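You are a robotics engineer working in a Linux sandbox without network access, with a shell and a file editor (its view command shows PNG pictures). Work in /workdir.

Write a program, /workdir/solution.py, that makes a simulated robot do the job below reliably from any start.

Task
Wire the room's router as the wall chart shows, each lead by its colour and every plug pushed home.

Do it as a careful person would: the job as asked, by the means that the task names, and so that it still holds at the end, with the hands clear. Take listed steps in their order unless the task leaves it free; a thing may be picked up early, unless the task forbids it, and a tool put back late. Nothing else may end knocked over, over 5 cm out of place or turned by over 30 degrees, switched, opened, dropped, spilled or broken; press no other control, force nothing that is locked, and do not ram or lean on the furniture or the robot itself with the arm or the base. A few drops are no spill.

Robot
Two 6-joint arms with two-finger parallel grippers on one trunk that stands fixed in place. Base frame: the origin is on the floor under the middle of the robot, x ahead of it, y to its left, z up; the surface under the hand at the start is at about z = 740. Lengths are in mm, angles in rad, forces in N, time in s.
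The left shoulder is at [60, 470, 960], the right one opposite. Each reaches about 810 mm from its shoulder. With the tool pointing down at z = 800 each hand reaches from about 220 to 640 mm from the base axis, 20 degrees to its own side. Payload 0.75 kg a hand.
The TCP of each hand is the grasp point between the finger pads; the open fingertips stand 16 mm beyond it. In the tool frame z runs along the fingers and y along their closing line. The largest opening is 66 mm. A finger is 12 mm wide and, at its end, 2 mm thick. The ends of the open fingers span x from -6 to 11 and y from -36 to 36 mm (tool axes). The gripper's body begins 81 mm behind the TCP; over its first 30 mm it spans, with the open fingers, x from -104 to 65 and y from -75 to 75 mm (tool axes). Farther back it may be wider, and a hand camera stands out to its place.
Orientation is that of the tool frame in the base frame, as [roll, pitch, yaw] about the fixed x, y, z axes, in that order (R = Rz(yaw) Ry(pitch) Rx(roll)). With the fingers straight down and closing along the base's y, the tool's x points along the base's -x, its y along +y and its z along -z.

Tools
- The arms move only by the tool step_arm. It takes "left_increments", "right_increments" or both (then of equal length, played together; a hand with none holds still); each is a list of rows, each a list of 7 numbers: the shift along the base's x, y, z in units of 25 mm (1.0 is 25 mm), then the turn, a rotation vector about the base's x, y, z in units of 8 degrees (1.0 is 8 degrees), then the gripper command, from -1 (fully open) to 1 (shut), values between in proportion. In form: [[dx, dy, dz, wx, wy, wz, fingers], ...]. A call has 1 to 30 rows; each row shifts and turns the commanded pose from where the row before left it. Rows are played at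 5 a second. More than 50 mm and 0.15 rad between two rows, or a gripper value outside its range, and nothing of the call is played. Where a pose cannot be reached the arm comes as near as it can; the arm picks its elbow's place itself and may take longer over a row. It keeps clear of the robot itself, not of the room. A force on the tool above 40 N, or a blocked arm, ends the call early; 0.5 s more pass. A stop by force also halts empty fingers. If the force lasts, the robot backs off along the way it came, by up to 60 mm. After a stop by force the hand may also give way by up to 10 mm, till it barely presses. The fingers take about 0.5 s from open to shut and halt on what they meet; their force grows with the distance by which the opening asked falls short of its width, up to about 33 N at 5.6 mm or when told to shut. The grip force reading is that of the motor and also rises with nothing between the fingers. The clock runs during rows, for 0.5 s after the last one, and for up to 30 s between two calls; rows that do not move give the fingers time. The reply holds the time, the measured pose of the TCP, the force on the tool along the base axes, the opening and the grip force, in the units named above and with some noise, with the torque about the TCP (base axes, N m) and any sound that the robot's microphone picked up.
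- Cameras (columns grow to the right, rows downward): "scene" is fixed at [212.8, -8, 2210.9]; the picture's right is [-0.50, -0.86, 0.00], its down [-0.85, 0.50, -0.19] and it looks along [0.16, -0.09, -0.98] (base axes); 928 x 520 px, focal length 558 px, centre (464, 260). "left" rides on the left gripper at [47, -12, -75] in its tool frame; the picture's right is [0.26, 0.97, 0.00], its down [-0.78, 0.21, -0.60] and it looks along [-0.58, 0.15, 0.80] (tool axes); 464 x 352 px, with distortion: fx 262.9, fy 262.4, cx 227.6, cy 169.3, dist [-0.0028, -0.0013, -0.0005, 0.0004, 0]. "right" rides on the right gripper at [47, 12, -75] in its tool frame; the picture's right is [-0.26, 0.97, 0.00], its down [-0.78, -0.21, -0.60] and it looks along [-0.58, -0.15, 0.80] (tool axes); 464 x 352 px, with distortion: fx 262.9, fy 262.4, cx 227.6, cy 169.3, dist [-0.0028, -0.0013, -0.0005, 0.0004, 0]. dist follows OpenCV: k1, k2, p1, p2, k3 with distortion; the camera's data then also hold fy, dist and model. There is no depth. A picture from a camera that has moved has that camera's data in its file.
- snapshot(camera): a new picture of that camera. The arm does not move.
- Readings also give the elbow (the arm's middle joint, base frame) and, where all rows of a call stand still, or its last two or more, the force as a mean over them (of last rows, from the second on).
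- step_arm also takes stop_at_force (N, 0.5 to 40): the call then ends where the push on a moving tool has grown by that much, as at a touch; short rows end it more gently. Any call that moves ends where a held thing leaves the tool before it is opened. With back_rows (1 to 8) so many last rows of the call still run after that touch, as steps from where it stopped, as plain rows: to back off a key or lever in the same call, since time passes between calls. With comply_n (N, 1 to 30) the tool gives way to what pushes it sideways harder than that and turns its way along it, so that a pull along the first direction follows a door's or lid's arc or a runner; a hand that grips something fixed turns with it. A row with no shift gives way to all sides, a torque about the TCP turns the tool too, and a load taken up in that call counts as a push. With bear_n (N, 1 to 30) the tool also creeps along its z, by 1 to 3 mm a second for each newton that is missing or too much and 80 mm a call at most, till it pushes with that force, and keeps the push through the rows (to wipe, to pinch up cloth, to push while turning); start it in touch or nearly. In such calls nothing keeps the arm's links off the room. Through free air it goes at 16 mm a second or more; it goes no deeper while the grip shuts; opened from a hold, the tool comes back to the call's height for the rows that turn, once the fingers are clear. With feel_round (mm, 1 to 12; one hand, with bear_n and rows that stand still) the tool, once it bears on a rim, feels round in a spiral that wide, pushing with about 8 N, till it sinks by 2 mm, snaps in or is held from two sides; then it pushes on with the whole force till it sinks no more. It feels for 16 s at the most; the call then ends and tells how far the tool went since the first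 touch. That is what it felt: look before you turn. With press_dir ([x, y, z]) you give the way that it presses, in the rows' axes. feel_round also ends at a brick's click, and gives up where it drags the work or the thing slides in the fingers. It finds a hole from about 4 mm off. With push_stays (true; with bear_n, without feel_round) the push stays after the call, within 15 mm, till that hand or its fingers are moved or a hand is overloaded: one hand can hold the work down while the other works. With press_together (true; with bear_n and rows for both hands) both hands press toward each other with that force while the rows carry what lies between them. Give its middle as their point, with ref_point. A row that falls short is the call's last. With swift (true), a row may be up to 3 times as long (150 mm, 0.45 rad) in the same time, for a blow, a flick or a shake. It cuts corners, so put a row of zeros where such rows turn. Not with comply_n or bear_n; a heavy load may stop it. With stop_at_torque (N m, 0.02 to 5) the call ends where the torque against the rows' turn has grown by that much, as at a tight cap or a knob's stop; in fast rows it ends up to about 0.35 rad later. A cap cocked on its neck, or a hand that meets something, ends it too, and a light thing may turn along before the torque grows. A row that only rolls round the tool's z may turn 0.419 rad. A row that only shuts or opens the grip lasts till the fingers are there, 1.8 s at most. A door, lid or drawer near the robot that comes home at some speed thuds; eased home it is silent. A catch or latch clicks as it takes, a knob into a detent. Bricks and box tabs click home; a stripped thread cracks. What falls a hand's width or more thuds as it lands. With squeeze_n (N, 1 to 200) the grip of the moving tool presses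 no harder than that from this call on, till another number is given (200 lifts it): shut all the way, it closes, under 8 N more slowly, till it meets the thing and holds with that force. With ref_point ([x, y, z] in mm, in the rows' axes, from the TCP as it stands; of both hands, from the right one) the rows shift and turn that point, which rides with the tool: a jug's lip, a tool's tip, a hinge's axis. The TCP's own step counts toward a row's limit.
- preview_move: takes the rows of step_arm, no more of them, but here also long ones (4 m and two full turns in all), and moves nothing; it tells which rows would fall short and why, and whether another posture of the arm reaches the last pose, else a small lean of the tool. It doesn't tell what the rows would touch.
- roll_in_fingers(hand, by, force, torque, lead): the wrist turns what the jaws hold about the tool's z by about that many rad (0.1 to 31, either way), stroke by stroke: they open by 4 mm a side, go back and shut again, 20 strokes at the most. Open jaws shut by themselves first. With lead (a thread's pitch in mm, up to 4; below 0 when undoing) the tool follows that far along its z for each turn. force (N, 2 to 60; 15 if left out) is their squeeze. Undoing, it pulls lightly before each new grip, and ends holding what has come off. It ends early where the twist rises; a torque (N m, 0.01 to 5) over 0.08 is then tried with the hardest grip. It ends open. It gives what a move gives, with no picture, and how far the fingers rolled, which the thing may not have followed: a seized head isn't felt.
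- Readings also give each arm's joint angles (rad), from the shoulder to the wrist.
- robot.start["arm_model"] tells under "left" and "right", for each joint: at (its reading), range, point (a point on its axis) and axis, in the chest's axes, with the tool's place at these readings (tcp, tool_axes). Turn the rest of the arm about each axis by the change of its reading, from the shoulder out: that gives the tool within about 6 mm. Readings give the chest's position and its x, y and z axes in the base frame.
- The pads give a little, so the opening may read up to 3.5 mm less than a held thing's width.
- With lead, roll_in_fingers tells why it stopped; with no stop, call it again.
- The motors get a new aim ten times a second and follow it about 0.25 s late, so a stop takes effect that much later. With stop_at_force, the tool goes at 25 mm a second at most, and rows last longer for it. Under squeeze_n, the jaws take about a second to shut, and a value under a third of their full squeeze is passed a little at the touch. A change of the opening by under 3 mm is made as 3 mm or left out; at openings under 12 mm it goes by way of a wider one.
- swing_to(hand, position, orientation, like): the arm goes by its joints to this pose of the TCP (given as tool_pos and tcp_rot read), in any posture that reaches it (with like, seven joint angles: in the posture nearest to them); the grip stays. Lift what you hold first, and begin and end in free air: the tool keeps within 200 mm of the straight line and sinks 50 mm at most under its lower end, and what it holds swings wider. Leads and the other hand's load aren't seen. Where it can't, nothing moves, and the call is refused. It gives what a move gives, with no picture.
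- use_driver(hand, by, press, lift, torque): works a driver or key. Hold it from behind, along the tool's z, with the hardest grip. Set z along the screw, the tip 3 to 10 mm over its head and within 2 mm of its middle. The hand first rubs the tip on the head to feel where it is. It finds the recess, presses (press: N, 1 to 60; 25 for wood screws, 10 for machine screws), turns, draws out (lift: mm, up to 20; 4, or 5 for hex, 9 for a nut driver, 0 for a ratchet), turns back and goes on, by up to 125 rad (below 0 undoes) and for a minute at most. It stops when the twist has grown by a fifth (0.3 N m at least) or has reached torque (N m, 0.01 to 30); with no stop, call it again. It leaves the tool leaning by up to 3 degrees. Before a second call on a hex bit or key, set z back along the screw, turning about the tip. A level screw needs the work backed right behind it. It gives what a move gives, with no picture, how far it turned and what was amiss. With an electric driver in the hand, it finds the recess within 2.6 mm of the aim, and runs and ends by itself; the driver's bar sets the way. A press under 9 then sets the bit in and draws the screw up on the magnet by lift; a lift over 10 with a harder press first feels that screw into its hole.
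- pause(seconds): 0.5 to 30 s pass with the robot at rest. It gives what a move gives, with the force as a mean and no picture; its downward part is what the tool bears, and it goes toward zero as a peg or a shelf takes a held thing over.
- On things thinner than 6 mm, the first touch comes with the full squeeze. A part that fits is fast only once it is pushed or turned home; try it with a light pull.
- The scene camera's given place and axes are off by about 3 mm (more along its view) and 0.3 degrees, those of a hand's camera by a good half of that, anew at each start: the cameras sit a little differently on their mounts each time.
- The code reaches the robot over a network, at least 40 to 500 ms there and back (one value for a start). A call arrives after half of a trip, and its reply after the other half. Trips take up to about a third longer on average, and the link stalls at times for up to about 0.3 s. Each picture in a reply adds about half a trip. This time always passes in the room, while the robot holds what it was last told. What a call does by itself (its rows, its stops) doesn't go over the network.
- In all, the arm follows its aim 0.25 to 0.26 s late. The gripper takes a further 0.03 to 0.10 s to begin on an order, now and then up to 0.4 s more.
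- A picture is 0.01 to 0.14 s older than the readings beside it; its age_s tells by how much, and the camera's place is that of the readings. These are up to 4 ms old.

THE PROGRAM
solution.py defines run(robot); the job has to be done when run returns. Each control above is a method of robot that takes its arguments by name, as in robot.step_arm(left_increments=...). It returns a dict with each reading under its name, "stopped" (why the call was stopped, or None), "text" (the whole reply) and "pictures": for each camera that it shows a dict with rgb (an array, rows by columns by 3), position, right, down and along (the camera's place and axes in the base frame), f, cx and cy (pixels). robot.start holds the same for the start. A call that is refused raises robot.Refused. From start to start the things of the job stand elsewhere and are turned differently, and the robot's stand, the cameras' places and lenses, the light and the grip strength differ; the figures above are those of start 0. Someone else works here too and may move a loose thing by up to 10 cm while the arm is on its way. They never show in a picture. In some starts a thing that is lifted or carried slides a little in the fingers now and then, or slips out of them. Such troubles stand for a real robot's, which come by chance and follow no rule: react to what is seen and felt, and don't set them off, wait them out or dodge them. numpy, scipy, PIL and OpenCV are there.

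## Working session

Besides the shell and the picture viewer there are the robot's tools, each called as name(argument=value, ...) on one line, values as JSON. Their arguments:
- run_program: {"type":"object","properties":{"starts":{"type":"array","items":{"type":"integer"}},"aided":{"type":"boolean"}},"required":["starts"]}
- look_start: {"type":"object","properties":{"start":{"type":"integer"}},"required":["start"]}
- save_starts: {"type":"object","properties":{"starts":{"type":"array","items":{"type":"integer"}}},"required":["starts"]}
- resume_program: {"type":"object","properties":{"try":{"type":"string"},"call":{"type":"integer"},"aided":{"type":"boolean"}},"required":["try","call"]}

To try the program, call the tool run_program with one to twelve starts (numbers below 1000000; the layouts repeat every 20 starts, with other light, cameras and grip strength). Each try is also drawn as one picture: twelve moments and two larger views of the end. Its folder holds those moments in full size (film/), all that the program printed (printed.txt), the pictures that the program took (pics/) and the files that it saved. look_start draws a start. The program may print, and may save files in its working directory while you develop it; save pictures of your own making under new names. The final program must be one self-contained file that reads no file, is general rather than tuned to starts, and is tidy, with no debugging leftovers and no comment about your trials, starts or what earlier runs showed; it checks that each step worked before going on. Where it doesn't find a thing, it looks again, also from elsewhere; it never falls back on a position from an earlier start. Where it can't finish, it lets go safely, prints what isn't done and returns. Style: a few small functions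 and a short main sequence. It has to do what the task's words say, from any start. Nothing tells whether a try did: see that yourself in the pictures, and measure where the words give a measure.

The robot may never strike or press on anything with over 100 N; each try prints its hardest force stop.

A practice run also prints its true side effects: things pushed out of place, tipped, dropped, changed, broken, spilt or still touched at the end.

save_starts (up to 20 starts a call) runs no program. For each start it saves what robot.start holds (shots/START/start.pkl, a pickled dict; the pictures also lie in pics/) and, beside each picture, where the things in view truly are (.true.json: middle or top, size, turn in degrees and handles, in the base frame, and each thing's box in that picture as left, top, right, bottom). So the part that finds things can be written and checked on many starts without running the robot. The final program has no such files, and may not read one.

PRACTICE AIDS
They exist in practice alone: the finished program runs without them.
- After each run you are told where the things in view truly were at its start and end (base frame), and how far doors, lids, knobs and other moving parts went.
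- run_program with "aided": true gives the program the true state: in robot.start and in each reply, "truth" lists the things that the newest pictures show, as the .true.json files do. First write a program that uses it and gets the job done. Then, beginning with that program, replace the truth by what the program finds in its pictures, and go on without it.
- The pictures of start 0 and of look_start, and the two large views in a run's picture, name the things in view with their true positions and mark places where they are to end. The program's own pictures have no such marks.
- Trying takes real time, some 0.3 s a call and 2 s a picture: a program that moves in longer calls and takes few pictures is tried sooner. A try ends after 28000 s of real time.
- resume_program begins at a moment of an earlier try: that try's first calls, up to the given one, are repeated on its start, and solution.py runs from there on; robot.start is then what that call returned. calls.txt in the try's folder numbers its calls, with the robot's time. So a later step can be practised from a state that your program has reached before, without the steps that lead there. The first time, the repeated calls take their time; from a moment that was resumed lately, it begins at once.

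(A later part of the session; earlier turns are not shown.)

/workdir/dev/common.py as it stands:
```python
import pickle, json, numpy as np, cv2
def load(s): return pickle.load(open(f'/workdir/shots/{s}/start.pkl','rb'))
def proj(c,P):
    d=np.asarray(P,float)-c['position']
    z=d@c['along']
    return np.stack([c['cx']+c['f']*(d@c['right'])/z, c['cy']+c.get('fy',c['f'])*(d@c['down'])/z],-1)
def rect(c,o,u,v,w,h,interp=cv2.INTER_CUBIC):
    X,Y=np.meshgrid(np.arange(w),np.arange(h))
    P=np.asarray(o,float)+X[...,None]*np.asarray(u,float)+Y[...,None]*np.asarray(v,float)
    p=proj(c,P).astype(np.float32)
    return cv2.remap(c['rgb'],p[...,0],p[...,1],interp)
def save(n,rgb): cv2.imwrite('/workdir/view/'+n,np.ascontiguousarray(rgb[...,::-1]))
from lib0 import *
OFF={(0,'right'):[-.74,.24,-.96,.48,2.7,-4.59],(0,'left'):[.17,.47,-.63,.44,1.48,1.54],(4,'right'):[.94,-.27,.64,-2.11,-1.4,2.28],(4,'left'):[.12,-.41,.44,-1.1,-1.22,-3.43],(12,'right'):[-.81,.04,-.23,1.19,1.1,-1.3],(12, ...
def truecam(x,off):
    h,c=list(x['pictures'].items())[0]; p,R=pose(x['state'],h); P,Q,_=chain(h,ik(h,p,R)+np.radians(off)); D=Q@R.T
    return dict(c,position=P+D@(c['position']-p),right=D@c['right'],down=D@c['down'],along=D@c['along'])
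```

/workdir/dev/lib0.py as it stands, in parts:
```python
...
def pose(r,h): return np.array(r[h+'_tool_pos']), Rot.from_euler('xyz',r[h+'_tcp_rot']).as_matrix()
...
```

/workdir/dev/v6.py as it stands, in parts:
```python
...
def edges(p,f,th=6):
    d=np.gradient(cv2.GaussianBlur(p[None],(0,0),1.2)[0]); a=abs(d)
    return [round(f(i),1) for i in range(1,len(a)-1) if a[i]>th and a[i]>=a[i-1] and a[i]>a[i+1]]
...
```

View /workdir/view/m.png

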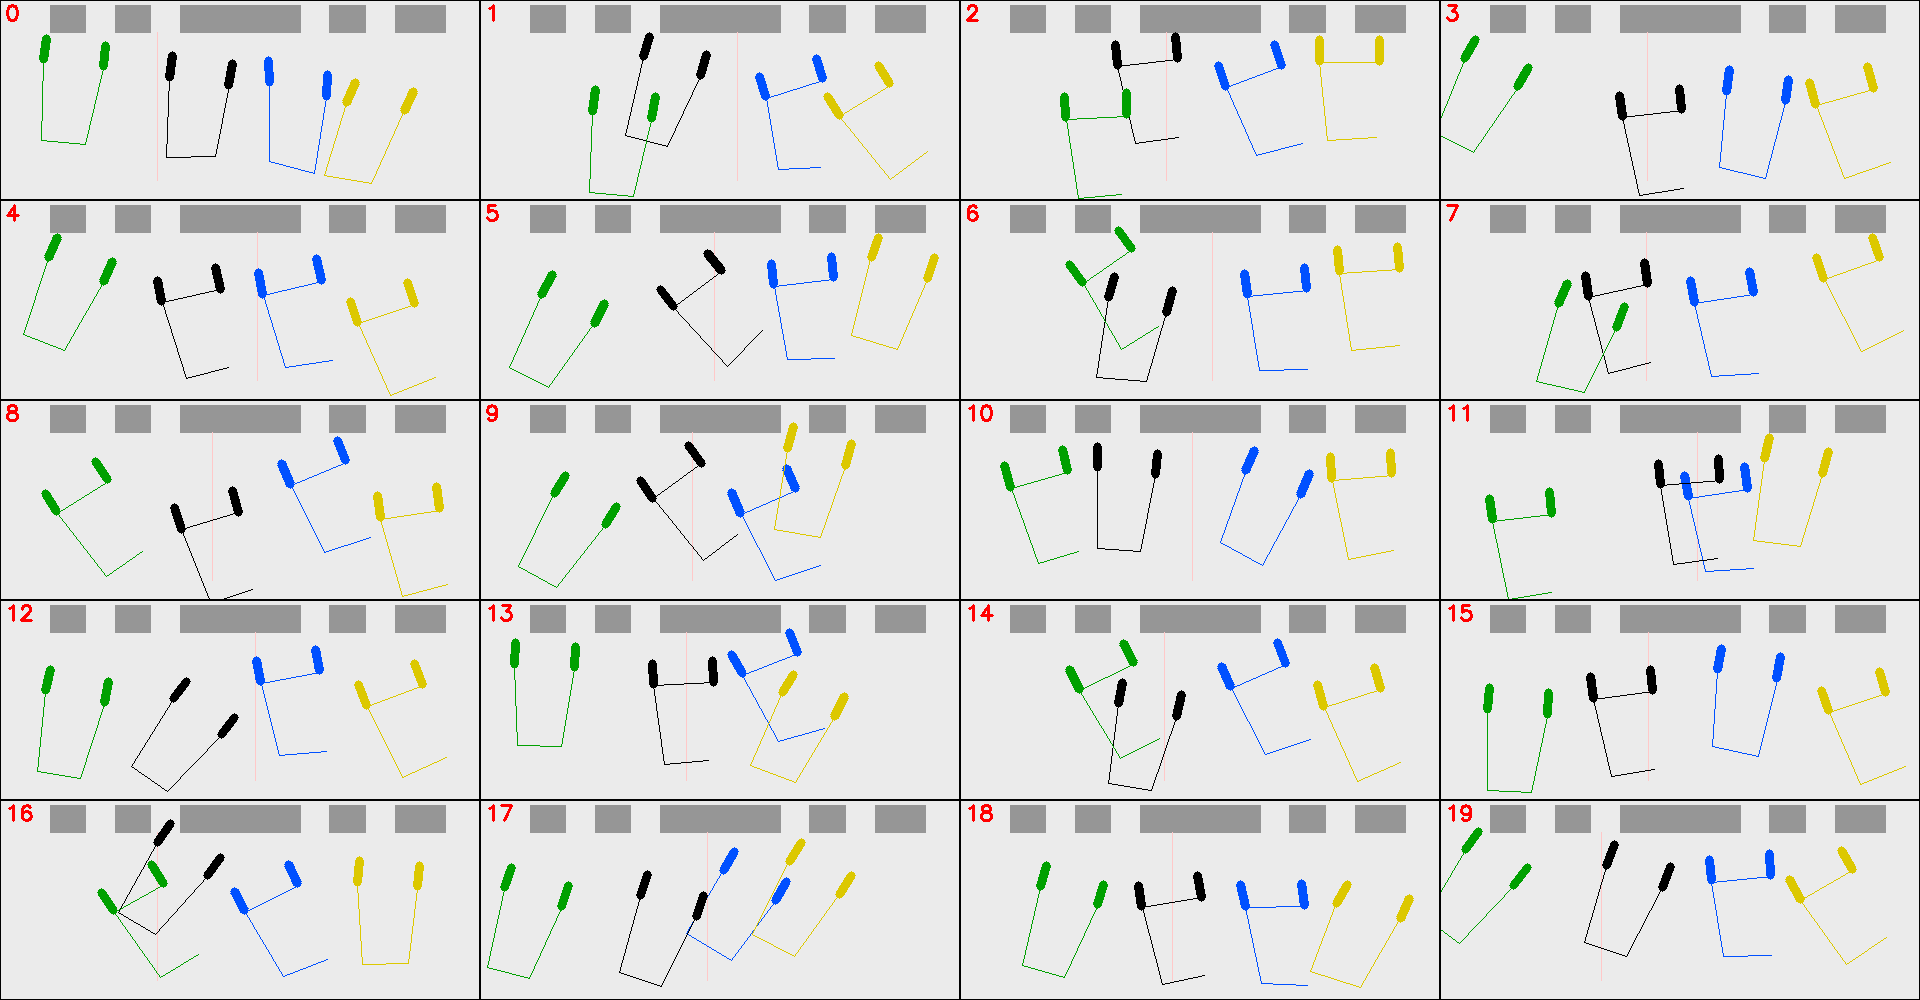

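View /workdir/view/m2.png

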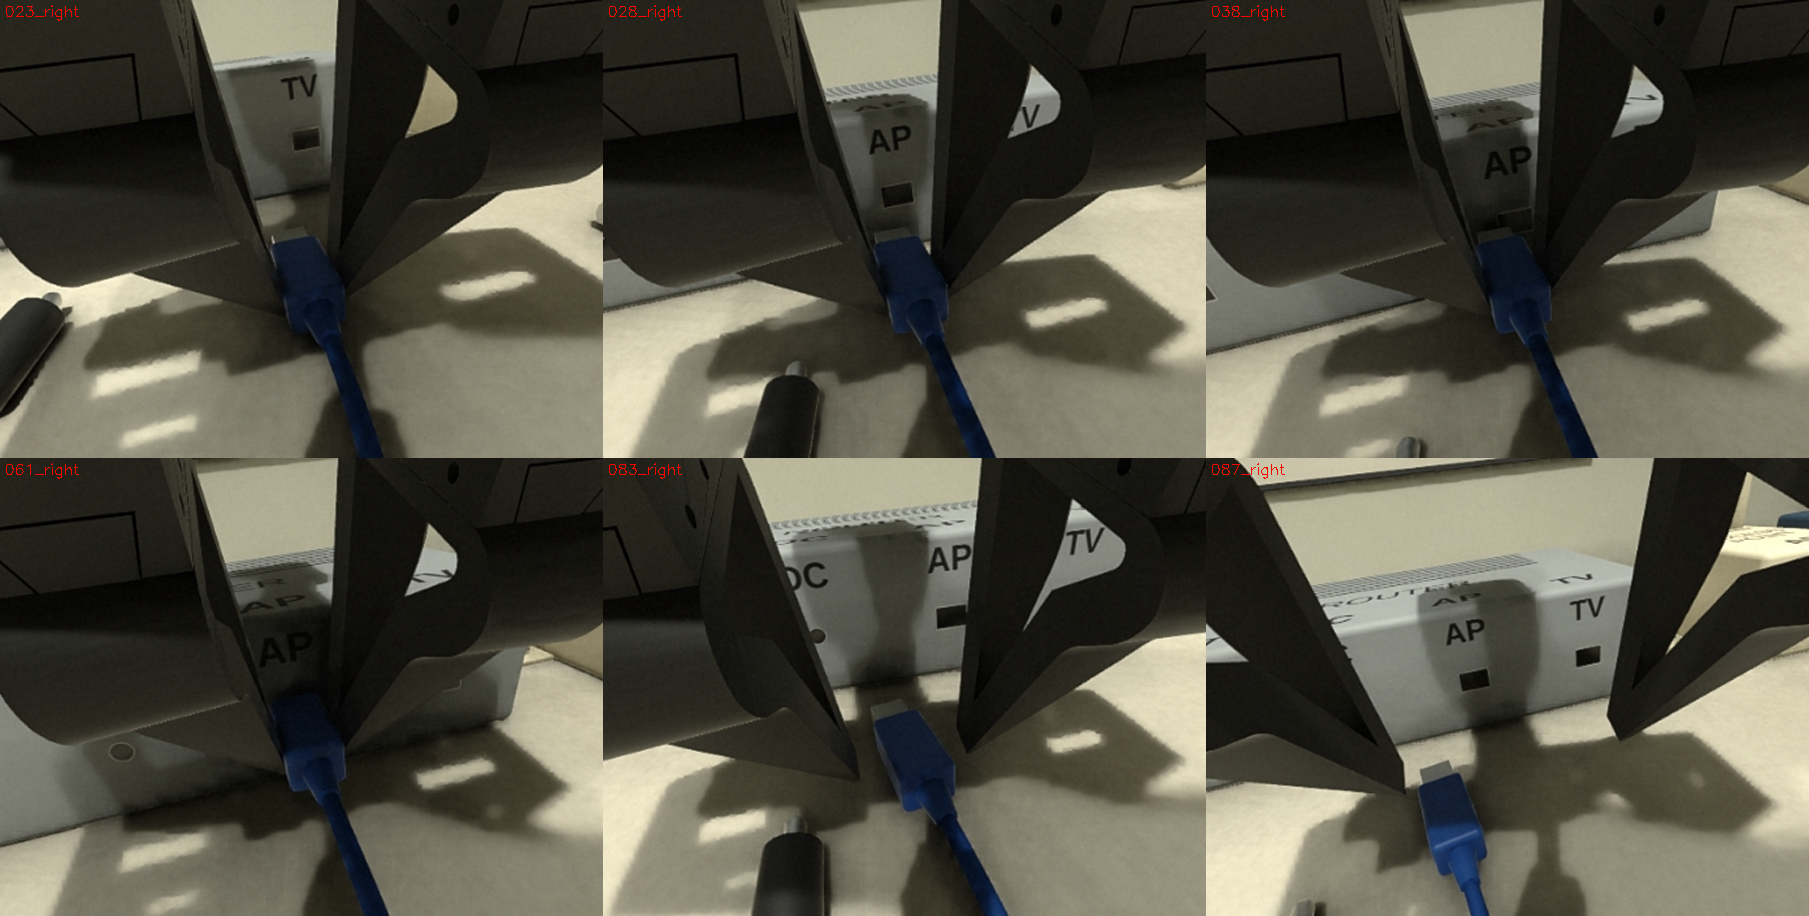

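```bash
cd /workdir && cat > dev/fing.py <<'E'
import sys; sys.path.insert(0,'dev')
from common import *
for h in ('left','right'):
    print([ (round(c['f'],1),round(c['fy'],1),round(c['cx'],1),round(c['cy'],1)) for c in [load(s)['pictures'][h] for s in range(0,20,3)]])
    for s in range(0,20,4):
        r=load(s);c=r['pictures'][h];p,R=pose(r,h)
        print(h,np.round(R.T@(c['position']-p),2),np.round(R.T@c['right'],3),np.round(R.T@c['along'],3),c['dist'],c['rgb'].shape)
out=[]
for h in ('left','right'):
  for s in (0,4):
    L=pickle.load(open(f'runs/010_start{s}/log.pkl','rb'))
    X=[x for x in L if h in x.get('pictures',{})]
    im=np.max([x['pictures'][h]['rgb'] for x in X],0)
    im=cv2.resize(im,None,fx=2,fy=2,interpolation=cv2.INTER_CUBIC)
    x=X[0];c=x['pictures'][h];p,R=pose(x['state'],h)
    for t in [(a,b,16) for a in(-6,11) for b in(-36,-33,33,36)]:
        u=proj(c,p+R@t)*2+.5; cv2.circle(im,tuple(np.round(u).astype(int)),2,(255,0,0),-1)
    out.append(im)
save('m.png',np.vstack([np.hstack(out[:2]),np.hstack(out[2:])]))
E
python dev/fing.py
```

```text
[(262.9, 262.4, 227.6, 169.3), (262.9, 262.4, 227.6, 169.3), (262.9, 262.4, 227.6, 169.3), (262.9, 262.4, 227.6, 169.3), (262.9, 262.4, 227.6, 169.3), (262.9, 262.4, 227.6, 169.3), (262.9, 262.4, 227.6, 169.3)]
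left [ 46.07 -12.52 -76.38] [ 0.255  0.967 -0.001] [-0.577  0.153  0.802] [-0.0028 -0.0013 -0.0005  0.0004  0.    ] (352, 464, 3)
left [ 46.32 -12.11 -75.77] [0.255 0.967 0.002] [-0.577  0.151  0.803] [-0.0028 -0.0013 -0.0005  0.0004  0.    ] (352, 464, 3)
left [ 47.88 -12.93 -75.81] [0.256 0.967 0.001] [-0.577  0.152  0.803] [-0.0028 -0.0013 -0.0005  0.0004  0.    ] (352, 464, 3)
left [ 46.57 -11.64 -76.45] [0.256 0.967 0.001] [-0.577  0.152  0.802] [-0.0028 -0.0013 -0.0005  0.0004  0.    ] (352, 464, 3)
left [ 47.62 -12.88 -76.01] [0.257 0.966 0.001] [-0.577  0.152  0.803] [-0.0028 -0.0013 -0.0005  0.0004  0.    ] (352, 464, 3)
[(262.9, 262.4, 227.6, 169.3), (262.9, 262.4, 227.6, 169.3), (262.9, 262.4, 227.6, 169.3), (262.9, 262.4, 227.6, 169.3), (262.9, 262.4, 227.6, 169.3), (262.9, 262.4, 227.6, 169.3), (262.9, 262.4, 227.6, 169.3)]
right [ 47.3   12.05 -76.11] [-0.257  0.966 -0.001] [-0.576 -0.153  0.803] [-0.0028 -0.0013 -0.0005  0.0004  0.    ] (352, 464, 3)
right [ 47.26  12.14 -75.7 ] [-0.257  0.966  0.003] [-0.576 -0.156  0.803] [-0.0028 -0.0013 -0.0005  0.0004  0.    ] (352, 464, 3)
right [ 47.39  12.72 -75.85] [-0.256  0.967  0.001] [-0.578 -0.154  0.802] [-0.0028 -0.0013 -0.0005  0.0004  0.    ] (352, 464, 3)
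right [ 46.92  12.24 -76.06] [-0.254  0.967 -0.   ] [-0.578 -0.152  0.802] [-0.0028 -0.0013 -0.0005  0.0004  0.    ] (352, 464, 3)
right [ 47.39  12.68 -75.86] [-0.254  0.967  0.002] [-0.577 -0.153  0.802] [-0.0028 -0.0013 -0.0005  0.0004  0.    ] (352, 464, 3)
```

View /workdir/view/m.png

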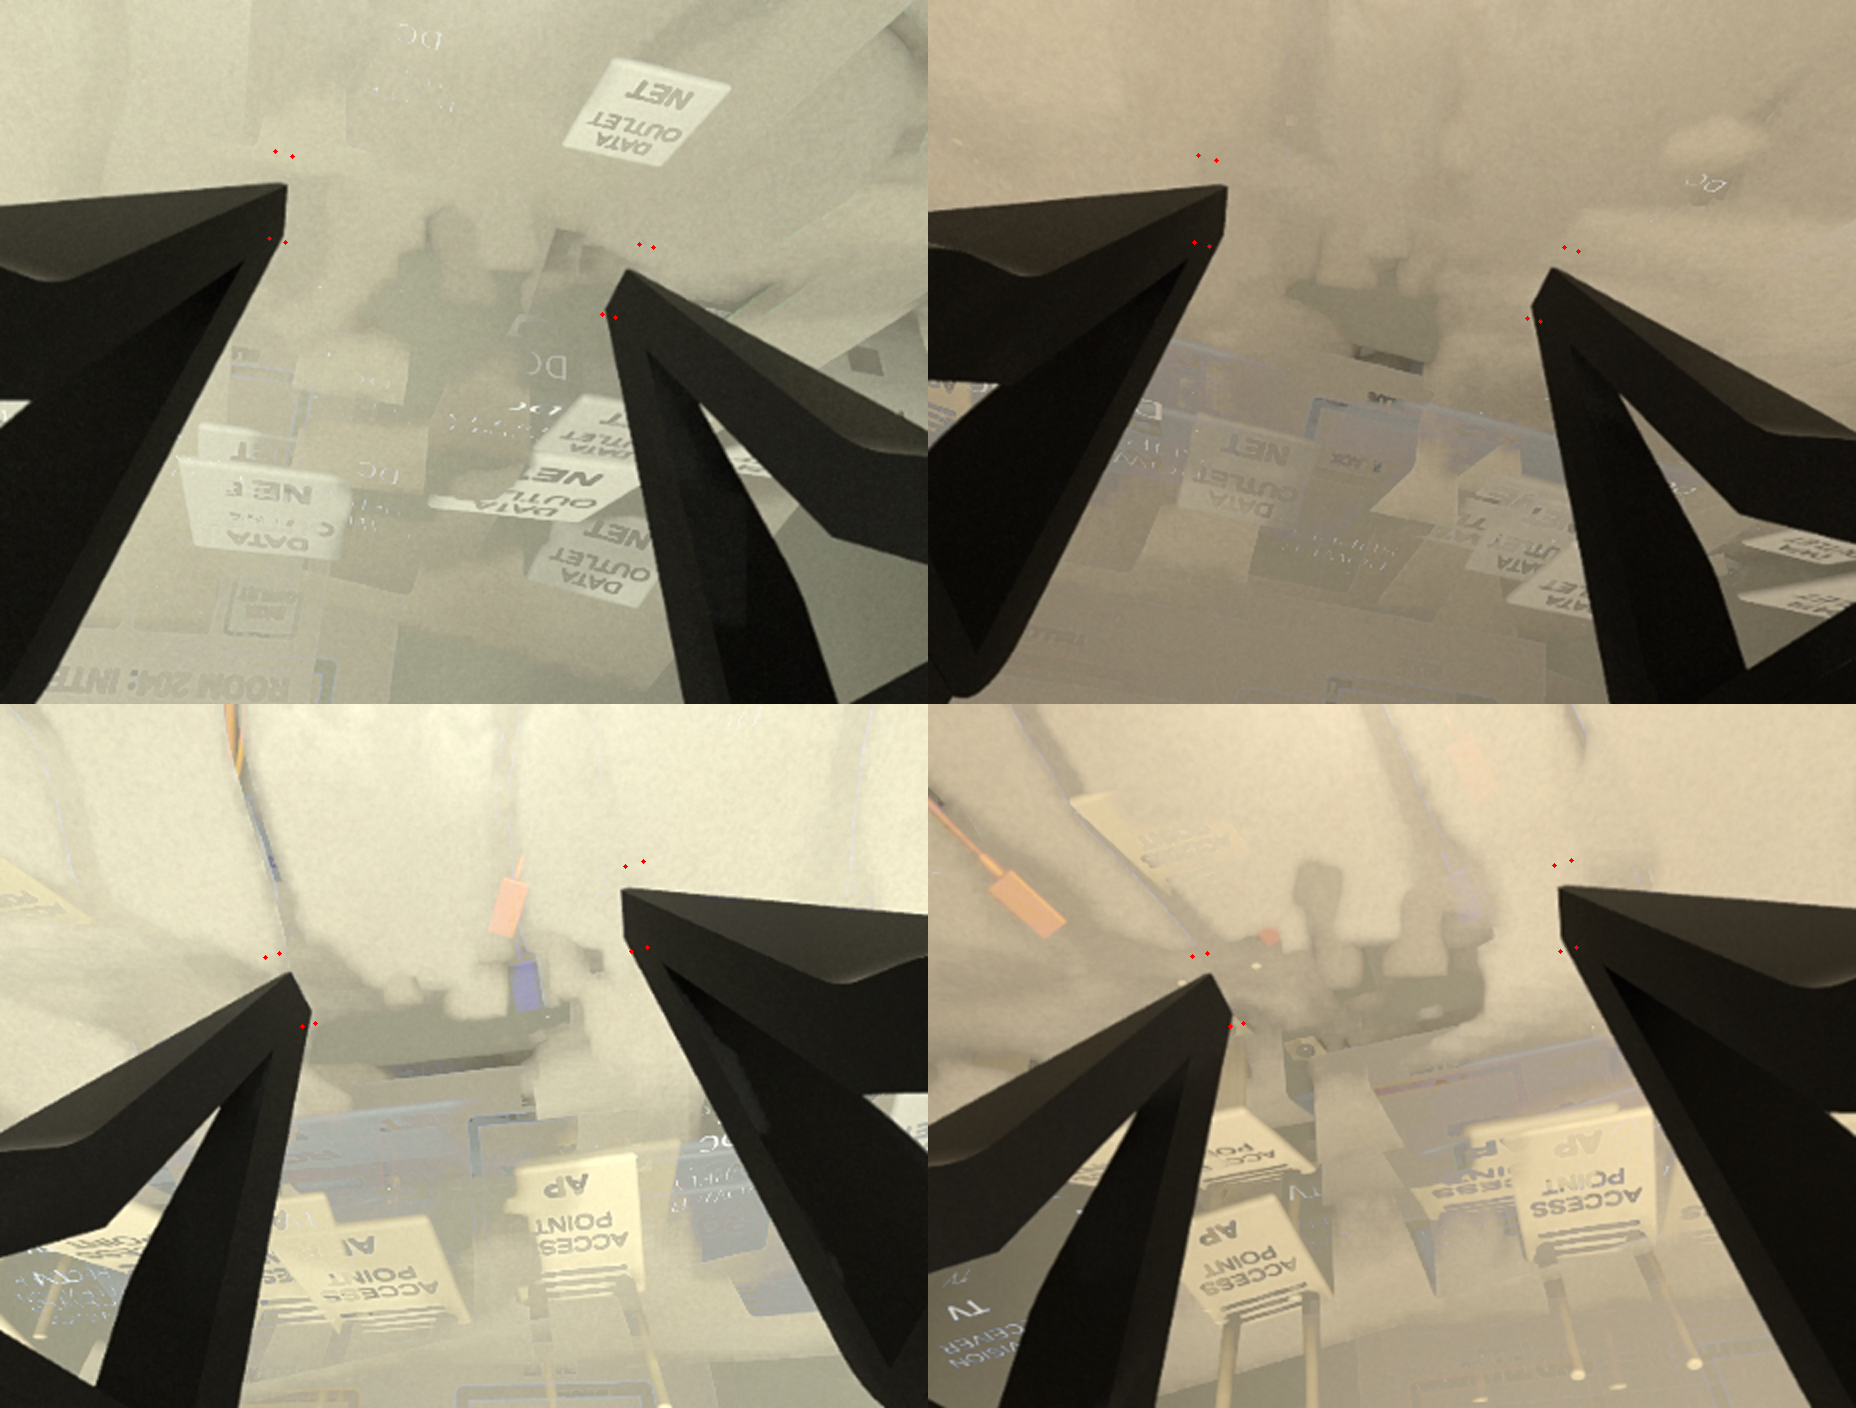

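```bash
cd /workdir && cat > dev/fing2.py <<'E'
import sys; sys.path.insert(0,'dev')
from common import *
TIP={'left':[(143,92),(313,134)],'right':[(145,134),(311,92)]}
rows=[]
for h in ('left','right'):
    L=pickle.load(open(f'runs/010_start0/log.pkl','rb'))
    ref=np.max([x['pictures'][h]['rgb'] for x in L if h in x.get('pictures',{})],0).mean(2).astype(np.float32)
    ims=[]
    for s in (0,4,12,16,9,7):
        L=pickle.load(open(f'runs/010_start{s}/log.pkl','rb'))
        X=[x for x in L if h in x.get('pictures',{})]
        im=np.max([x['pictures'][h]['rgb'] for x in X],0).mean(2).astype(np.float32)
        c=X[0]['pictures'][h];p,R=pose(X[0]['state'],h)
        o=[]
        for k,(u,v) in enumerate(TIP[h]):
            z=lambda a,r:cv2.resize(a[v-r+10:v+r+10,u-r:u+r],None,fx=8,fy=8,interpolation=cv2.INTER_CUBIC)
            m=cv2.matchTemplate(z(im,34),z(ref,24),cv2.TM_CCOEFF_NORMED); y,x=np.unravel_index(m.argmax(),m.shape)
            o+=[(x-80)/8,(y-80)/8]
        print(h,s,o,'given',np.round(proj(c,p+R@[6,-33,14]),1),np.round(proj(c,p+R@[6,33,14]),1),np.round(R.T@(c['position']-p),2), X[0]['state'][h+'_width'])
    rows.append(np.hstack([load(s)['pictures'][h]['rgb'][70:180,110:350] for s in range(0,8)]))
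    rows.append(np.hstack([load(s)['pictures'][h]['rgb'][70:180,110:350] for s in range(8,16)]))
save('m.png',np.vstack(rows))
E
python dev/fing2.py
```

```text
left 0 [np.float64(0.0), np.float64(0.0), np.float64(0.0), np.float64(0.0)] given [143.3  93.3] [314.6 135.2] [ 46.21 -12.9  -76.54] 66.0
left 4 [np.float64(6.0), np.float64(1.0), np.float64(-1.125), np.float64(-0.75)] given [141.2  95.2] [313.1 137. ] [ 46.75 -12.26 -75.93] 66.0
left 12 [np.float64(-2.375), np.float64(-5.875), np.float64(-0.375), np.float64(-4.5)] given [140.3  93.3] [312.  135.4] [ 46.68 -11.82 -76.39] 66.0
left 16 [np.float64(-3.375), np.float64(-7.625), np.float64(-0.25), np.float64(-5.25)] given [143.2  98.4] [313.4 139.8] [ 47.99 -13.07 -76.04] 65.9
left 9 [np.float64(2.875), np.float64(-2.875), np.float64(-1.5), np.float64(-3.5)] given [140.2  92.7] [312.2 135.1] [ 46.46 -11.94 -76.24] 65.9
left 7 [np.float64(-1.875), np.float64(-10.0), np.float64(3.75), np.float64(-9.375)] given [143.9  98.6] [313.8 140. ] [ 48.04 -13.28 -76.13] 66.0
right 0 [np.float64(0.0), np.float64(0.0), np.float64(0.0), np.float64(0.0)] given [143.6 137.9] [314.8  96.1] [ 47.46  12.2  -76.09] 66.0
right 4 [np.float64(-3.75), np.float64(0.5), np.float64(4.25), np.float64(-1.375)] given [143.4 137.6] [315.1  95.7] [ 47.03  12.23 -75.96] 66.0
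right 12 [np.float64(-3.375), np.float64(-3.875), np.float64(1.0), np.float64(-5.25)] given [142.4 137.2] [313.7  95.4] [ 47.22  12.37 -76.11] 66.0
right 16 [np.float64(-8.875), np.float64(-3.625), np.float64(0.5), np.float64(-7.375)] given [142.6 137.6] [312.9  96.4] [ 47.41  12.56 -76.64] 65.9
right 9 [np.float64(-3.375), np.float64(-5.375), np.float64(3.625), np.float64(-7.75)] given [143.2 137.3] [315.2  95.4] [ 47.16  11.94 -75.82] 65.9
right 7 [np.float64(-4.625), np.float64(2.125), np.float64(4.5), np.float64(-0.125)] given [141.8 139.3] [312.3  97.8] [ 47.73  12.8  -76.13] 66.0
```

```bash
cd /workdir
mkdir -p src && cat > dev/fing3.py <<'E'
import sys; sys.path.insert(0,'dev')
from common import *
# mean silhouette over runs -> 3D points
for h,sg in (('right',1),('left',-1)):
    pos=np.array([47,12.4*sg,-76.]); Rr=np.array([-.256*sg,.9667,0]); Al=np.array([-.577,-.153*sg,.8025]); Dn=np.cross(Al,Rr)
    def ray(u,v): return Al+(u-227.6)/262.9*Rr+(v-169.3)/262.4*Dn
    def ony(u,v,y): r=ray(u,v); return pos+r*(y-pos[1])/r[1]
    if h=='right':
        d=np.array([-0.8,-2.5])
        P={'B-':(145,134,-33),'A-':(155.5,154,-33),'I-':(120,352,-33),'B+':(311,92,33),'A+':(312,117,33),'I+':(425,330,33)}
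        O=[((145,134),(0,215)),((311,92),(464,104))]
    else:
        d=np.array([0,-4.])
        P={'B-':(143,92,-33),'A-':(142,117,-33),'I-':(18,352,-33),'B+':(313.5,134.5,33),'A+':(303,154,33),'I+':(342,352,33)}
        O=[((143,92),(0,103)),((313.5,134.5),(464,216))]
    for k,(u,v,y) in P.items(): print(h,k,np.round(ony(u+d[0],v+d[1],y),1))
    n=[np.cross(ray(*(a+d)),ray(*(b+d))) for a,b in O]; n[0][1]*=-1
    e=np.cross(*n); print('outer dir',np.round(e/-e[2],3))
E
python dev/fing3.py
```

```text
right B- [  6.5 -33.   17.8]
right A- [ -3.6 -33.   18. ]
right I- [-18.8 -33.  -50.3]
right B+ [ 6.3 33.  19.1]
right A+ [-4.8 33.  20.8]
right I+ [-10.1  33.  -55.6]
outer dir [ 0.177  0.5   -1.   ]
left B- [  8.1 -33.   15.7]
left A- [ -2.4 -33.   17.1]
left I- [ -9.5 -33.  -58.9]
left B+ [ 7.8 33.  16.2]
left A+ [-1.8 33.  16.6]
left I+ [-16.2  33.  -50.8]
outer dir [ 0.208  0.396 -1.   ]
```

```bash
cd /workdir && cat > src/p1.py <<'E'
"""Wires the router as the wall chart shows.

Places are in the table frame unless said otherwise: the origin lies on the table under the middle of the
router's front, x runs into the devices, y to the left and z up. Lengths are in mm.
"""
from collections import namedtuple

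import cv2
import numpy as np
from scipy.optimize import least_squares
from scipy.spatial.transform import Rotation

SIDE = {"left": 1, "right": -1}
X, Y, Z = np.eye(3)

# ---------------------------------------------------------------- the devices

Device = namedtuple("Device", "y width depth lettering")  # lettering: 1 light on dark, -1 dark on light
Socket = namedtuple("Socket", "device word y")
Label = namedtuple("Label", "socket centre up size")

DEVICES = {"data outlet": Device(345, 70, 70, -1), "power supply": Device(215, 70, 110, 1),
           "router": Device(0, 240, 130, -1), "access point": Device(-215, 72, 100, -1),
           "TV receiver": Device(-360, 100, 120, 1)}
SOCKETS = [Socket("data outlet", "NET", 345), Socket("power supply", "DC", 215), Socket("router", "NET", 84),
           Socket("router", "DC", 28), Socket("router", "AP", -28), Socket("router", "TV", -84),
           Socket("access point", "AP", -215), Socket("TV receiver", "TV", -360)]
DEVICE_HEIGHT, SOCKET_HEIGHT = 60, 28
FRONT_LABELS = [Label(s, np.array([0, s.y, 51.0]), Z, 9.1) for s in SOCKETS]
TOP_LABELS = [Label(s, np.array([14.0, s.y, DEVICE_HEIGHT]), X, 11.0) for s in SOCKETS]

# Letter: (advance, outlines as x, y, x, y, ...) in hundredths of the letter's height.
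GLYPHS = {
    "N": (105, [[71, 0, 28, 77, 28, 0, 10, 0, 10, 100, 34, 100, 77, 22, 77, 100, 95, 100, 95, 0]]),
    "E": (97, [[10, 0, 10, 100, 88, 100, 88, 84, 31, 84, 31, 59, 84, 59, 84, 43, 31, 43, 31, 16, 91, 16, 91, 0]]),
    "T": (89, [[55, 84, 55, 0, 34, 0, 34, 84, 2, 84, 2, 100, 87, 100, 87, 84]]),
    "D": (105, [[10, 0, 10, 100, 55, 100, 85, 87, 99, 51, 88, 17, 58, 0],
                [31, 16, 31, 84, 55, 83, 72, 72, 78, 51, 71, 27, 52, 16]]),
    "C": (105, [[56, 15, 73, 20, 83, 34, 101, 27, 84, 6, 56, -1, 19, 12, 6, 50, 19, 88, 56, 101, 84, 94, 100, 74,
                 81, 69, 72, 81, 56, 85, 34, 76, 27, 50, 35, 24]]),
    "A": (105, [[80, 0, 72, 26, 33, 26, 25, 0, 4, 0, 40, 100, 65, 100, 101, 0], [52, 85, 38, 41, 67, 41]]),
    "P": (97, [[10, 0, 10, 100, 60, 100, 82, 92, 92, 68, 82, 44, 58, 35, 31, 35, 31, 0],
               [31, 51, 31, 84, 58, 83, 71, 68, 60, 52]]),
    "V": (97, [[59, 0, 38, 0, 1, 100, 23, 100, 49, 17, 74, 100, 96, 100]]),
}

# ---------------------------------------------------------------- arm geometry

UPPER_ARM, FOREARM, HAND = 305.94, 300.0, 200.0
FLANGE_TO_TOOL = np.array([[0, 0, 1.0], [0, 1, 0], [-1, 0, 0]])
# Outline of the open finger at +y as its camera sees it, in the tool frame: inner edge, tip, outer edge.
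FINGER = np.array([[-14.0, 33, -52], [-3.5, 33, 17], [6.8, 33, 16.5], [6.8, 34.5, 16.5], [18, 61, -44]])


def turn(axis, angle):
    """Rotation matrix about the x, y or z axis (0, 1, 2)."""
    i, j = (axis + 1) % 3, (axis + 2) % 3
    m = np.eye(3)
    m[i, i] = m[j, j] = np.cos(angle)
    m[j, i], m[i, j] = np.sin(angle), -np.sin(angle)
    return m


def tool_axes(heading, tilt):
    """Fingers down, leaning by tilt towards the heading and closing across it (degrees)."""
    return turn(2, np.radians(heading)) @ turn(1, -np.radians(tilt)) @ np.diag([-1.0, 1, -1])


def shoulder(hand):
    return np.array([60.0, 470 * SIDE[hand], 960])


def forward(hand, joints):
    """Place and axes of the tool in the base frame, and a point and direction of each joint's axis."""
    place, axes, hinges = shoulder(hand), np.eye(3), []
    for angle, axis, length in zip(joints, (2, 1, 1, 0, 1, 0), (0, UPPER_ARM, FOREARM, 0, 0, HAND)):
        hinges.append((place, axes[:, axis]))
        axes = axes @ turn(axis, angle)
        place = place + length * axes[:, 0]
    return place, axes @ FLANGE_TO_TOOL, hinges


def inverse(hand, place, axes):
    """Joint angles, elbow up, for a pose in the base frame; the arm is stretched out if it is too far."""
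    wrist = place - HAND * axes[:, 2] - shoulder(hand)
    span = np.linalg.norm(wrist)
    waist, rise = np.arctan2(wrist[1], wrist[0]), np.arcsin(wrist[2] / span)
    upper = rise + np.arccos(min(1, (UPPER_ARM ** 2 + span ** 2 - FOREARM ** 2) / (2 * UPPER_ARM * span)))
    fore = rise - np.arccos(min(1, (FOREARM ** 2 + span ** 2 - UPPER_ARM ** 2) / (2 * FOREARM * span)))
    rest = (turn(2, waist) @ turn(1, -fore)).T @ axes @ FLANGE_TO_TOOL.T
    return np.r_[waist, -upper, upper - fore, Rotation.from_matrix(rest).as_euler("XYX")]


def read_pose(reply, hand):
    return np.array(reply[hand + "_tool_pos"], float), Rotation.from_euler("xyz", reply[hand + "_tcp_rot"]).as_matrix()


def camera_pose(picture):
    return np.array(picture["position"], float), np.array([picture[k] for k in ("right", "down", "along")], float).T


# ---------------------------------------------------------------- calibration

class Calibration:
    """Where the table frame lies, and how far each arm's joint readings and camera mount are off.

    The values are the table's x, y, z and yaw, then for each hand six joint offsets, the camera's shift and its turn.
    """
    HAND_SPREAD = np.r_[np.radians([0.7, 0.6, 0.7, 1.7, 1.7, 3]), 2, 2, 2, np.radians([0.2, 0.2, 0.2])]
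    SPREAD = np.r_[8, 300, 1.5, 0.008, HAND_SPREAD, HAND_SPREAD]
    EXPECTED = np.r_[525, 0, 740, np.zeros(25)]

    def __init__(self, start):
        self.values = self.EXPECTED.copy()
        self.sightings = []  # (view, points in the table frame, their pixels)
        self.fingertips = []  # (view, points in the tool frame, their pixels)
        self.mount = {}
        for hand in SIDE:
            place, axes = read_pose(start, hand)
            eye, eye_axes = camera_pose(start["pictures"][hand])
            self.mount[hand] = axes.T @ (eye - place), axes.T @ eye_axes

    def errors(self, hand):
        return np.split(self.values[4:16] if hand == "left" else self.values[16:], [6, 9])

    def tool(self, hand, joints):
        """True pose of the tool at these joint readings."""
        place, axes, _ = forward(hand, joints + self.errors(hand)[0])
        back = turn(2, -self.values[3])
        return back @ (place - self.values[:3]), back @ axes

    def joints(self, hand, place, axes):
        """Joint readings at which the tool truly has this pose."""
        yaw = turn(2, self.values[3])
        return inverse(hand, self.values[:3] + yaw @ place, yaw @ axes) - self.errors(hand)[0]

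    def eye(self, hand):
        """True pose of the camera in the tool frame."""
        _, shift, twist = self.errors(hand)
        place, axes = self.mount[hand]
        return place + shift, Rotation.from_rotvec(twist).as_matrix() @ axes

    def fit(self):
        def misfit(scaled):
            self.values = self.EXPECTED + scaled * self.SPREAD
            labels = [(view.project(points) - pixels).ravel() / 0.6 for view, points, pixels in self.sightings]
            tips = [(view.project_held(points) - pixels).ravel() / 0.3 for view, points, pixels in self.fingertips]
            seen = np.concatenate(labels + tips)
            return np.r_[seen / (1 + seen ** 2 / 4) ** 0.25, scaled]

        misfit(least_squares(misfit, (self.values - self.EXPECTED) / self.SPREAD, method="lm", xtol=1e-4, ftol=1e-5).x)


class View:
    """A picture of a hand's camera, placed by the calibration as it now stands."""

    def __init__(self, calibration, hand, picture):
        self.calibration, self.hand = calibration, hand
        self.rgb = np.asarray(picture["rgb"], np.float32)
        self.grey = self.rgb.mean(axis=2)
        self.focal = np.array([picture["f"], picture.get("fy", picture["f"])])
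        self.centre = np.array([picture["cx"], picture["cy"]])
        self.dist = np.array(picture.get("dist", np.zeros(5)), float)
        eye, eye_axes = camera_pose(picture)
        mount, mount_axes = calibration.mount[hand]
        axes = eye_axes @ mount_axes.T
        self.joints = inverse(hand, eye - axes @ mount, axes)

    def pose(self):
        place, axes = self.calibration.tool(self.hand, self.joints)
        eye, eye_axes = self.calibration.eye(self.hand)
        return place + axes @ eye, axes @ eye_axes

    def pixels(self, points, place, axes):
        rays = (np.asarray(points, float) - place) @ axes
        flat = np.clip(rays[..., :2] / np.maximum(rays[..., 2:], 1), -2, 2)
        square = (flat ** 2).sum(axis=-1, keepdims=True)
        k1, k2, p1, p2, k3 = self.dist
        tangent = np.array([p2, p1])
        radial = 1 + square * (k1 + square * (k2 + square * k3)) + 2 * (flat * tangent).sum(axis=-1, keepdims=True)
        return self.centre + self.focal * (flat * radial + square * tangent)

    def project(self, points):
        return self.pixels(points, *self.pose())

    def project_held(self, points):
        """Pixels of points given in the tool frame."""
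        return self.pixels(points, *self.calibration.eye(self.hand))

    def fingers(self):
        return [self.project_held(FINGER * [1, side, 1]) for side in (1, -1)]

    def clear(self):
        """1 where the picture is not hidden by the open fingers."""
        hidden = np.zeros(self.grey.shape, np.uint8)
        for outline in self.fingers():
            ends = [outline[tip] + 4 * (outline[end] - outline[tip]) for end, tip in ((-1, -2), (0, 1))]
            cv2.fillPoly(hidden, [np.round(np.vstack([outline, ends])).astype(np.int32)], 1)
        return 1.0 - cv2.dilate(hidden, np.ones((9, 9))).astype(np.float32)

    def sample(self, image, points):
        return cv2.remap(image, self.project(points).astype(np.float32), None, cv2.INTER_LINEAR)


def grid(centre, across, down, half_width, half_height, step):
    """Points of a plane as rows and columns of a picture."""
    columns, rows = (np.arange(-round(half / step), round(half / step) + 1) * step for half in (half_width, half_height))
    return centre + columns[None, :, None] * across + rows[:, None, None] * down


def draw(outlines, shape):
    """Filled outlines (pixels) with soft edges."""
    fine = np.zeros((shape[0] * 8, shape[1] * 8), np.uint8)
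    cv2.fillPoly(fine, [np.round(np.asarray(o) * 8 + 3.5).astype(np.int32) for o in outlines], 255)
    return cv2.resize(fine, shape[::-1], interpolation=cv2.INTER_AREA).astype(np.float32) / 255


def peak(scores):
    """Best score and its place (column, row) from the map's middle, between the pixels; 0 if it is on the rim."""
    row, column = np.unravel_index(scores.argmax(), scores.shape)
    place = np.array([column, row]) - (np.array(scores.shape[::-1]) - 1) / 2
    if not (0 < row < scores.shape[0] - 1 and 0 < column < scores.shape[1] - 1):
        return 0.0, place
    for i, (a, b, c) in enumerate((scores[row, column - 1:column + 2], scores[row - 1:row + 2, column])):
        place[i] += (a - c) / (2 * (a - 2 * b + c) - 1e-9)
    return float(scores[row, column]), place


def sight_fingertips(views):
    """Adds both fingertips, which stay dark in all pictures of one hand, to the calibration."""
    view = views[0]
    brightest = np.max([v.grey for v in views], axis=0)
    pixels = []
    for outline in view.fingers():
        tip = outline[1:3].mean(axis=0)
        column, row = np.round(tip).astype(int)
        patch = brightest[row - 40:row + 41, column - 40:column + 41]
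        dark, light = np.percentile(patch, [10, 60])
        shape = cv2.GaussianBlur(draw([outline - [column - 22, row - 22]], (45, 45)), (0, 0), 0.8)
        shade = np.clip((light - patch) / (light - dark), 0.2, 0.8).astype(np.float32)
        score, shift = peak(cv2.matchTemplate(shade, shape, cv2.TM_CCOEFF_NORMED))
        if score < 0.85:
            return False
        pixels.append(tip + shift)
    tips = FINGER[1:3].mean(axis=0) * np.array([[1, 1, 1], [1, -1, 1]])
    view.calibration.fingertips.append((view, tips, np.array(pixels)))
    return True


def word_picture(word, height):
    """The word, so many pixels high, in the middle of a narrow margin."""
    outlines, pen = [], 0
    for letter in word:
        advance, shapes = GLYPHS[letter]
        outlines += [np.reshape(shape, (-1, 2)) + [pen, 0] for shape in shapes]
        pen += advance
    half = np.round(np.array([pen / 2 + 15, 75]) * height / 100).astype(int)
    return draw([(o - [pen / 2, 50]) * [1, -1] * height / 100 + half for o in outlines], tuple(2 * half[::-1] + 1))


def word_scores(view, points, label, step):
    """How well the label's word matches at each place of a plane, whatever shadows fall on it."""
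    patch = np.log(view.sample(view.grey, points) + 8) * DEVICES[label.socket.device].lettering
    stroke = 2 * round(0.22 * label.size / step) + 1
    ink = cv2.morphologyEx(patch, cv2.MORPH_TOPHAT, np.ones((stroke, stroke)))
    blur = 0.8 / np.maximum(label_scale(view, label), 0.3) / step
    word = cv2.GaussianBlur(word_picture(label.socket.word, label.size / step), (0, 0), blur[0], sigmaY=blur[1])
    return cv2.matchTemplate(ink, word, cv2.TM_CCOEFF_NORMED)


def label_scale(view, label):
    """Pixels to the mm, across and up the label."""
    middle, *beside = view.project(label.centre + np.array([0 * Y, Y, label.up]))
    return np.linalg.norm(beside - middle, axis=1)


def find_label(view, label, reach):
    """Where on its face the label appears, if it does within reach of its place."""
    step = 0.4
    points = grid(label.centre, -Y, -label.up, reach + label.size * 1.7, reach + label.size * 0.8, step)
    score, shift = peak(word_scores(view, points, label, step))
    return label.centre - step * (shift[0] * Y + shift[1] * label.up) if score > 0.7 else None


def sight_labels(view, reach):
    """Adds the labels that are in plain sight to the calibration, and tells how many they were."""
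    clear, seen = view.clear(), []
    for label in FRONT_LABELS + TOP_LABELS:
        face = grid(label.centre, Y, label.up, label.size * 0.55 * len(label.socket.word), label.size * 0.6, 2)
        if label_scale(view, label).min() * label.size > 5.5 and view.sample(clear, face).min() > 0.99:
            found = find_label(view, label, reach)
            if found is not None:
                seen.append((label.centre, view.project(found)))
    sightings = [s for s in view.calibration.sightings if s[0] is not view]
    view.calibration.sightings = sightings + ([(view, *map(np.array, zip(*seen)))] if seen else [])
    return len(seen)


def find_row(view, sideways):
    """Seeks the row of labels on the devices' tops up to so far to the side of its place, and fits the calibration."""
    step, best = 1.0, (0, [])
    for skew in np.radians([-6, -3, 0, 3, 6]):
        across, down = -turn(2, skew)[:, 1], -turn(2, skew)[:, 0]
        pivot = np.array([TOP_LABELS[0].centre[0], view.pose()[0][1], DEVICE_HEIGHT])
        maps = []
        for label in TOP_LABELS:
            centre = pivot - across * (label.centre[1] - pivot[1])
            points = grid(centre, across, down, sideways + 40, 70, step)
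            scores = word_scores(view, points, label._replace(centre=pivot), step)
            top, left = (np.array(points.shape[:2]) - scores.shape) // 2
            scores = np.pad(scores, ((top, top), (left, left))) * (view.sample(view.clear(), points) > 0.99)
            maps.append((label, points, scores))
        votes = sum(np.maximum(cv2.dilate(scores, np.ones((7, 15))) - 0.5, 0) for _, _, scores in maps)
        row, column = np.unravel_index(votes.argmax(), votes.shape)
        if votes.max() > best[0]:
            near = np.s_[max(row - 3, 0):row + 4, max(column - 7, 0):column + 8]
            best = votes.max(), [(label.centre, points[near].reshape(-1, 3)[scores[near].argmax()])
                                 for label, points, scores in maps if scores[near].max() > 0.62]
    if len(best[1]) < 3:
        return False
    places, found = map(np.array, zip(*best[1]))
    view.calibration.sightings.append((view, places, view.project(found)))
    if len(view.calibration.sightings) == 1:
        view.calibration.values[1] += np.mean(found[:, 1] - places[:, 1])
    view.calibration.fit()
    return True
E
cat > dev/build.sh <<'E'
#!/bin/sh
cd /workdir; python - <<'P'
import glob
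open('dev/sol.py','w').write('\n\n'.join(open(f).read() for f in sorted(glob.glob('src/p*.py'))))
P
E
chmod +x dev/build.sh; dev/build.sh
cat > dev/t1.py <<'E'
import sys,time,pickle; sys.path.insert(0,'dev')
from sol import *
np.set_printoptions(precision=2,suppress=True,linewidth=160)
def loadrun(s,verbose=True):
    st=pickle.load(open(f'shots/{s}/start.pkl','rb'))
    L=pickle.load(open(f'runs/010_start{s}/log.pkl','rb'))
    cal=Calibration(st); V={}
    for h in SIDE:
        V[h]=[]
        for x in L:
            if h in x.get('pictures',{}):
                v=View(cal,h,x['pictures'][h]); v.truth=x['truth']; V[h].append(v)
        ok=sight_fingertips(V[h])
        if not ok: print('no tips')
    cal.fit()
    if verbose: print(s,'mount',[cal.mount[h][0]+cal.errors(h)[1] for h in SIDE])
    for h in ('right','left'):
        t=time.time();ok=find_row(V[h][3],300 if not cal.sightings else 60)
        n=[]
        for v in V[h][3:]+V[h][:3]:
            k=sight_labels(v,12); n.append(k); cal.fit()
        n2=[sight_labels(v,4) for v in V[h]]; cal.fit()
        if verbose: print(' ',h,ok,n,n2,round(time.time()-t,1),cal.values[:4],np.degrees(cal.errors(h)[0]),cal.errors(h)[1])
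    r=np.concatenate([v.project(p)-q for v,p,q in cal.sightings]); 
    if verbose: print('  rms',np.sqrt((r**2).mean(0)),len(r))
    return cal,V
if __name__=='__main__':
    out={s:loadrun(s) for s in (0,4,12,16,9,7)}
    pickle.dump(out,open('dev/cal.pkl','wb'))
E
python dev/t1.py
```

```text
0 mount [array([ 46.97, -12.5 , -75.06]), array([ 48.19,  12.65, -77.55])]
  right True [8, 3, 2, 4, 4, 2, 1, 3, 4] [1, 3, 4, 8, 4, 2, 4, 4, 2] 2.1 [ 516.73 -164.96  740.     -0.  ] [-0.24  0.05  0.14  0.83  2.53 -3.6 ] [ 1.16  0.66 -1.58]
  left False [2, 2, 2, 2, 2, 0, 0, 2, 2] [0, 2, 2, 3, 2, 2, 2, 2, 0] 2.3 [ 518.18 -167.05  739.87   -0.  ] [-0.38  0.21 -0.14  0.53  1.51  1.31] [ 0.67 -0.34  1.12]
  rms [0.46 0.97] 47
4 mount [array([ 48.65, -13.56, -78.93]), array([ 45.87,  12.38, -73.21])]
  right False [0, 0, 0, 0, 0, 0, 0, 0, 0] [0, 0, 0, 0, 0, 0, 0, 0, 0] 1.0 [525.   0. 740.  -0.] [0. 0. 0. 0. 0. 0.] [-1.39  0.24  2.49]
  left True [7, 4, 3, 2, 2, 1, 1, 1, 6] [1, 1, 6, 7, 4, 3, 2, 2, 1] 1.9 [529.69  34.56 741.13  -0.  ] [ 0.32 -0.07 -0.21 -1.15 -1.   -2.6 ] [ 2.14 -1.93 -3.36]
  rms [0.29 0.92] 27
12 mount [array([ 45.08, -11.39, -75.02]), array([ 45.7 ,  12.44, -76.  ])]
  right True [6, 2, 1, 2, 2, 0, 2, 4, 6] [0, 4, 6, 5, 2, 1, 2, 2, 0] 1.8 [520.46  36.17 740.06   0.  ] [-0.35 -0.27  0.56  1.44  0.79 -0.84] [-1.4   0.84 -0.16]
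  left True [7, 6, 3, 2, 2, 1, 2, 1, 6] [2, 1, 6, 7, 6, 3, 2, 2, 1] 2.5 [526.8   30.81 741.36  -0.01] [ 0.2  -0.13 -0.22 -1.98 -0.65  0.89] [-1.72 -0.34  1.12]
  rms [0.36 1.03] 52
16 mount [array([ 44.44, -11.09, -74.78]), array([ 43.54,  13.29, -73.3 ])]
  right True [7, 4, 2, 4, 4, 2, 4, 6, 6] [4, 6, 5, 7, 4, 2, 4, 4, 2] 2.0 [ 528.36 -166.95  740.22   -0.  ] [ 0.36  0.38 -0.29 -1.39 -0.27  2.4 ] [-3.74  1.04  2.41]
  left False [1, 2, 2, 1, 2, 0, 0, 2, 2] [0, 2, 2, 3, 2, 2, 1, 2, 0] 2.5 [ 526.71 -164.69  740.2     0.  ] [ 0.89 -0.14  0.16 -2.14  0.23  0.65] [-3.38  1.43  1.06]
  rms [0.31 0.95] 52
9 mount [array([ 47.26, -12.67, -78.16]), array([ 44.68,  11.63, -75.02])]
  right True [7, 5, 3, 0, 2, 2, 1, 4, 8] [1, 4, 8, 7, 5, 3, 0, 2, 2] 1.7 [527.34 -65.79 741.3    0.  ] [-0.11  0.02 -0.18  0.19  0.01 -2.87] [-2.61  0.29  0.58]
  left True [5, 2, 3, 2, 2, 2, 0, 1, 4] [0, 1, 4, 5, 2, 2, 2, 2, 2] 2.3 [530.51 -69.17 741.48  -0.01] [-0.9  -0.17  0.11  1.11 -2.15 -2.1 ] [ 0.81 -1.65 -2.11]
  rms [0.29 0.93] 52
7 mount [array([ 42.36, -11.84, -74.45]), array([ 46.04,  12.17, -72.37])]
  right True [5, 4, 1, 2, 2, 2, 2, 2, 8] [2, 2, 8, 5, 2, 1, 1, 2, 2] 2.0 [538.1  -65.88 740.13  -0.  ] [ 1.23  0.2   0.04 -3.54 -3.31  2.4 ] [-1.42 -0.09  3.44]
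  left False [4, 4, 1, 2, 2, 1, 0, 3, 5] [0, 1, 4, 5, 4, 1, 2, 2, 2] 2.4 [532.59 -60.04 740.22   0.01] [ 1.35 -0.13  0.1  -1.88  0.29  0.63] [-5.54  0.87  1.83]
  rms [0.36 0.98] 46
```

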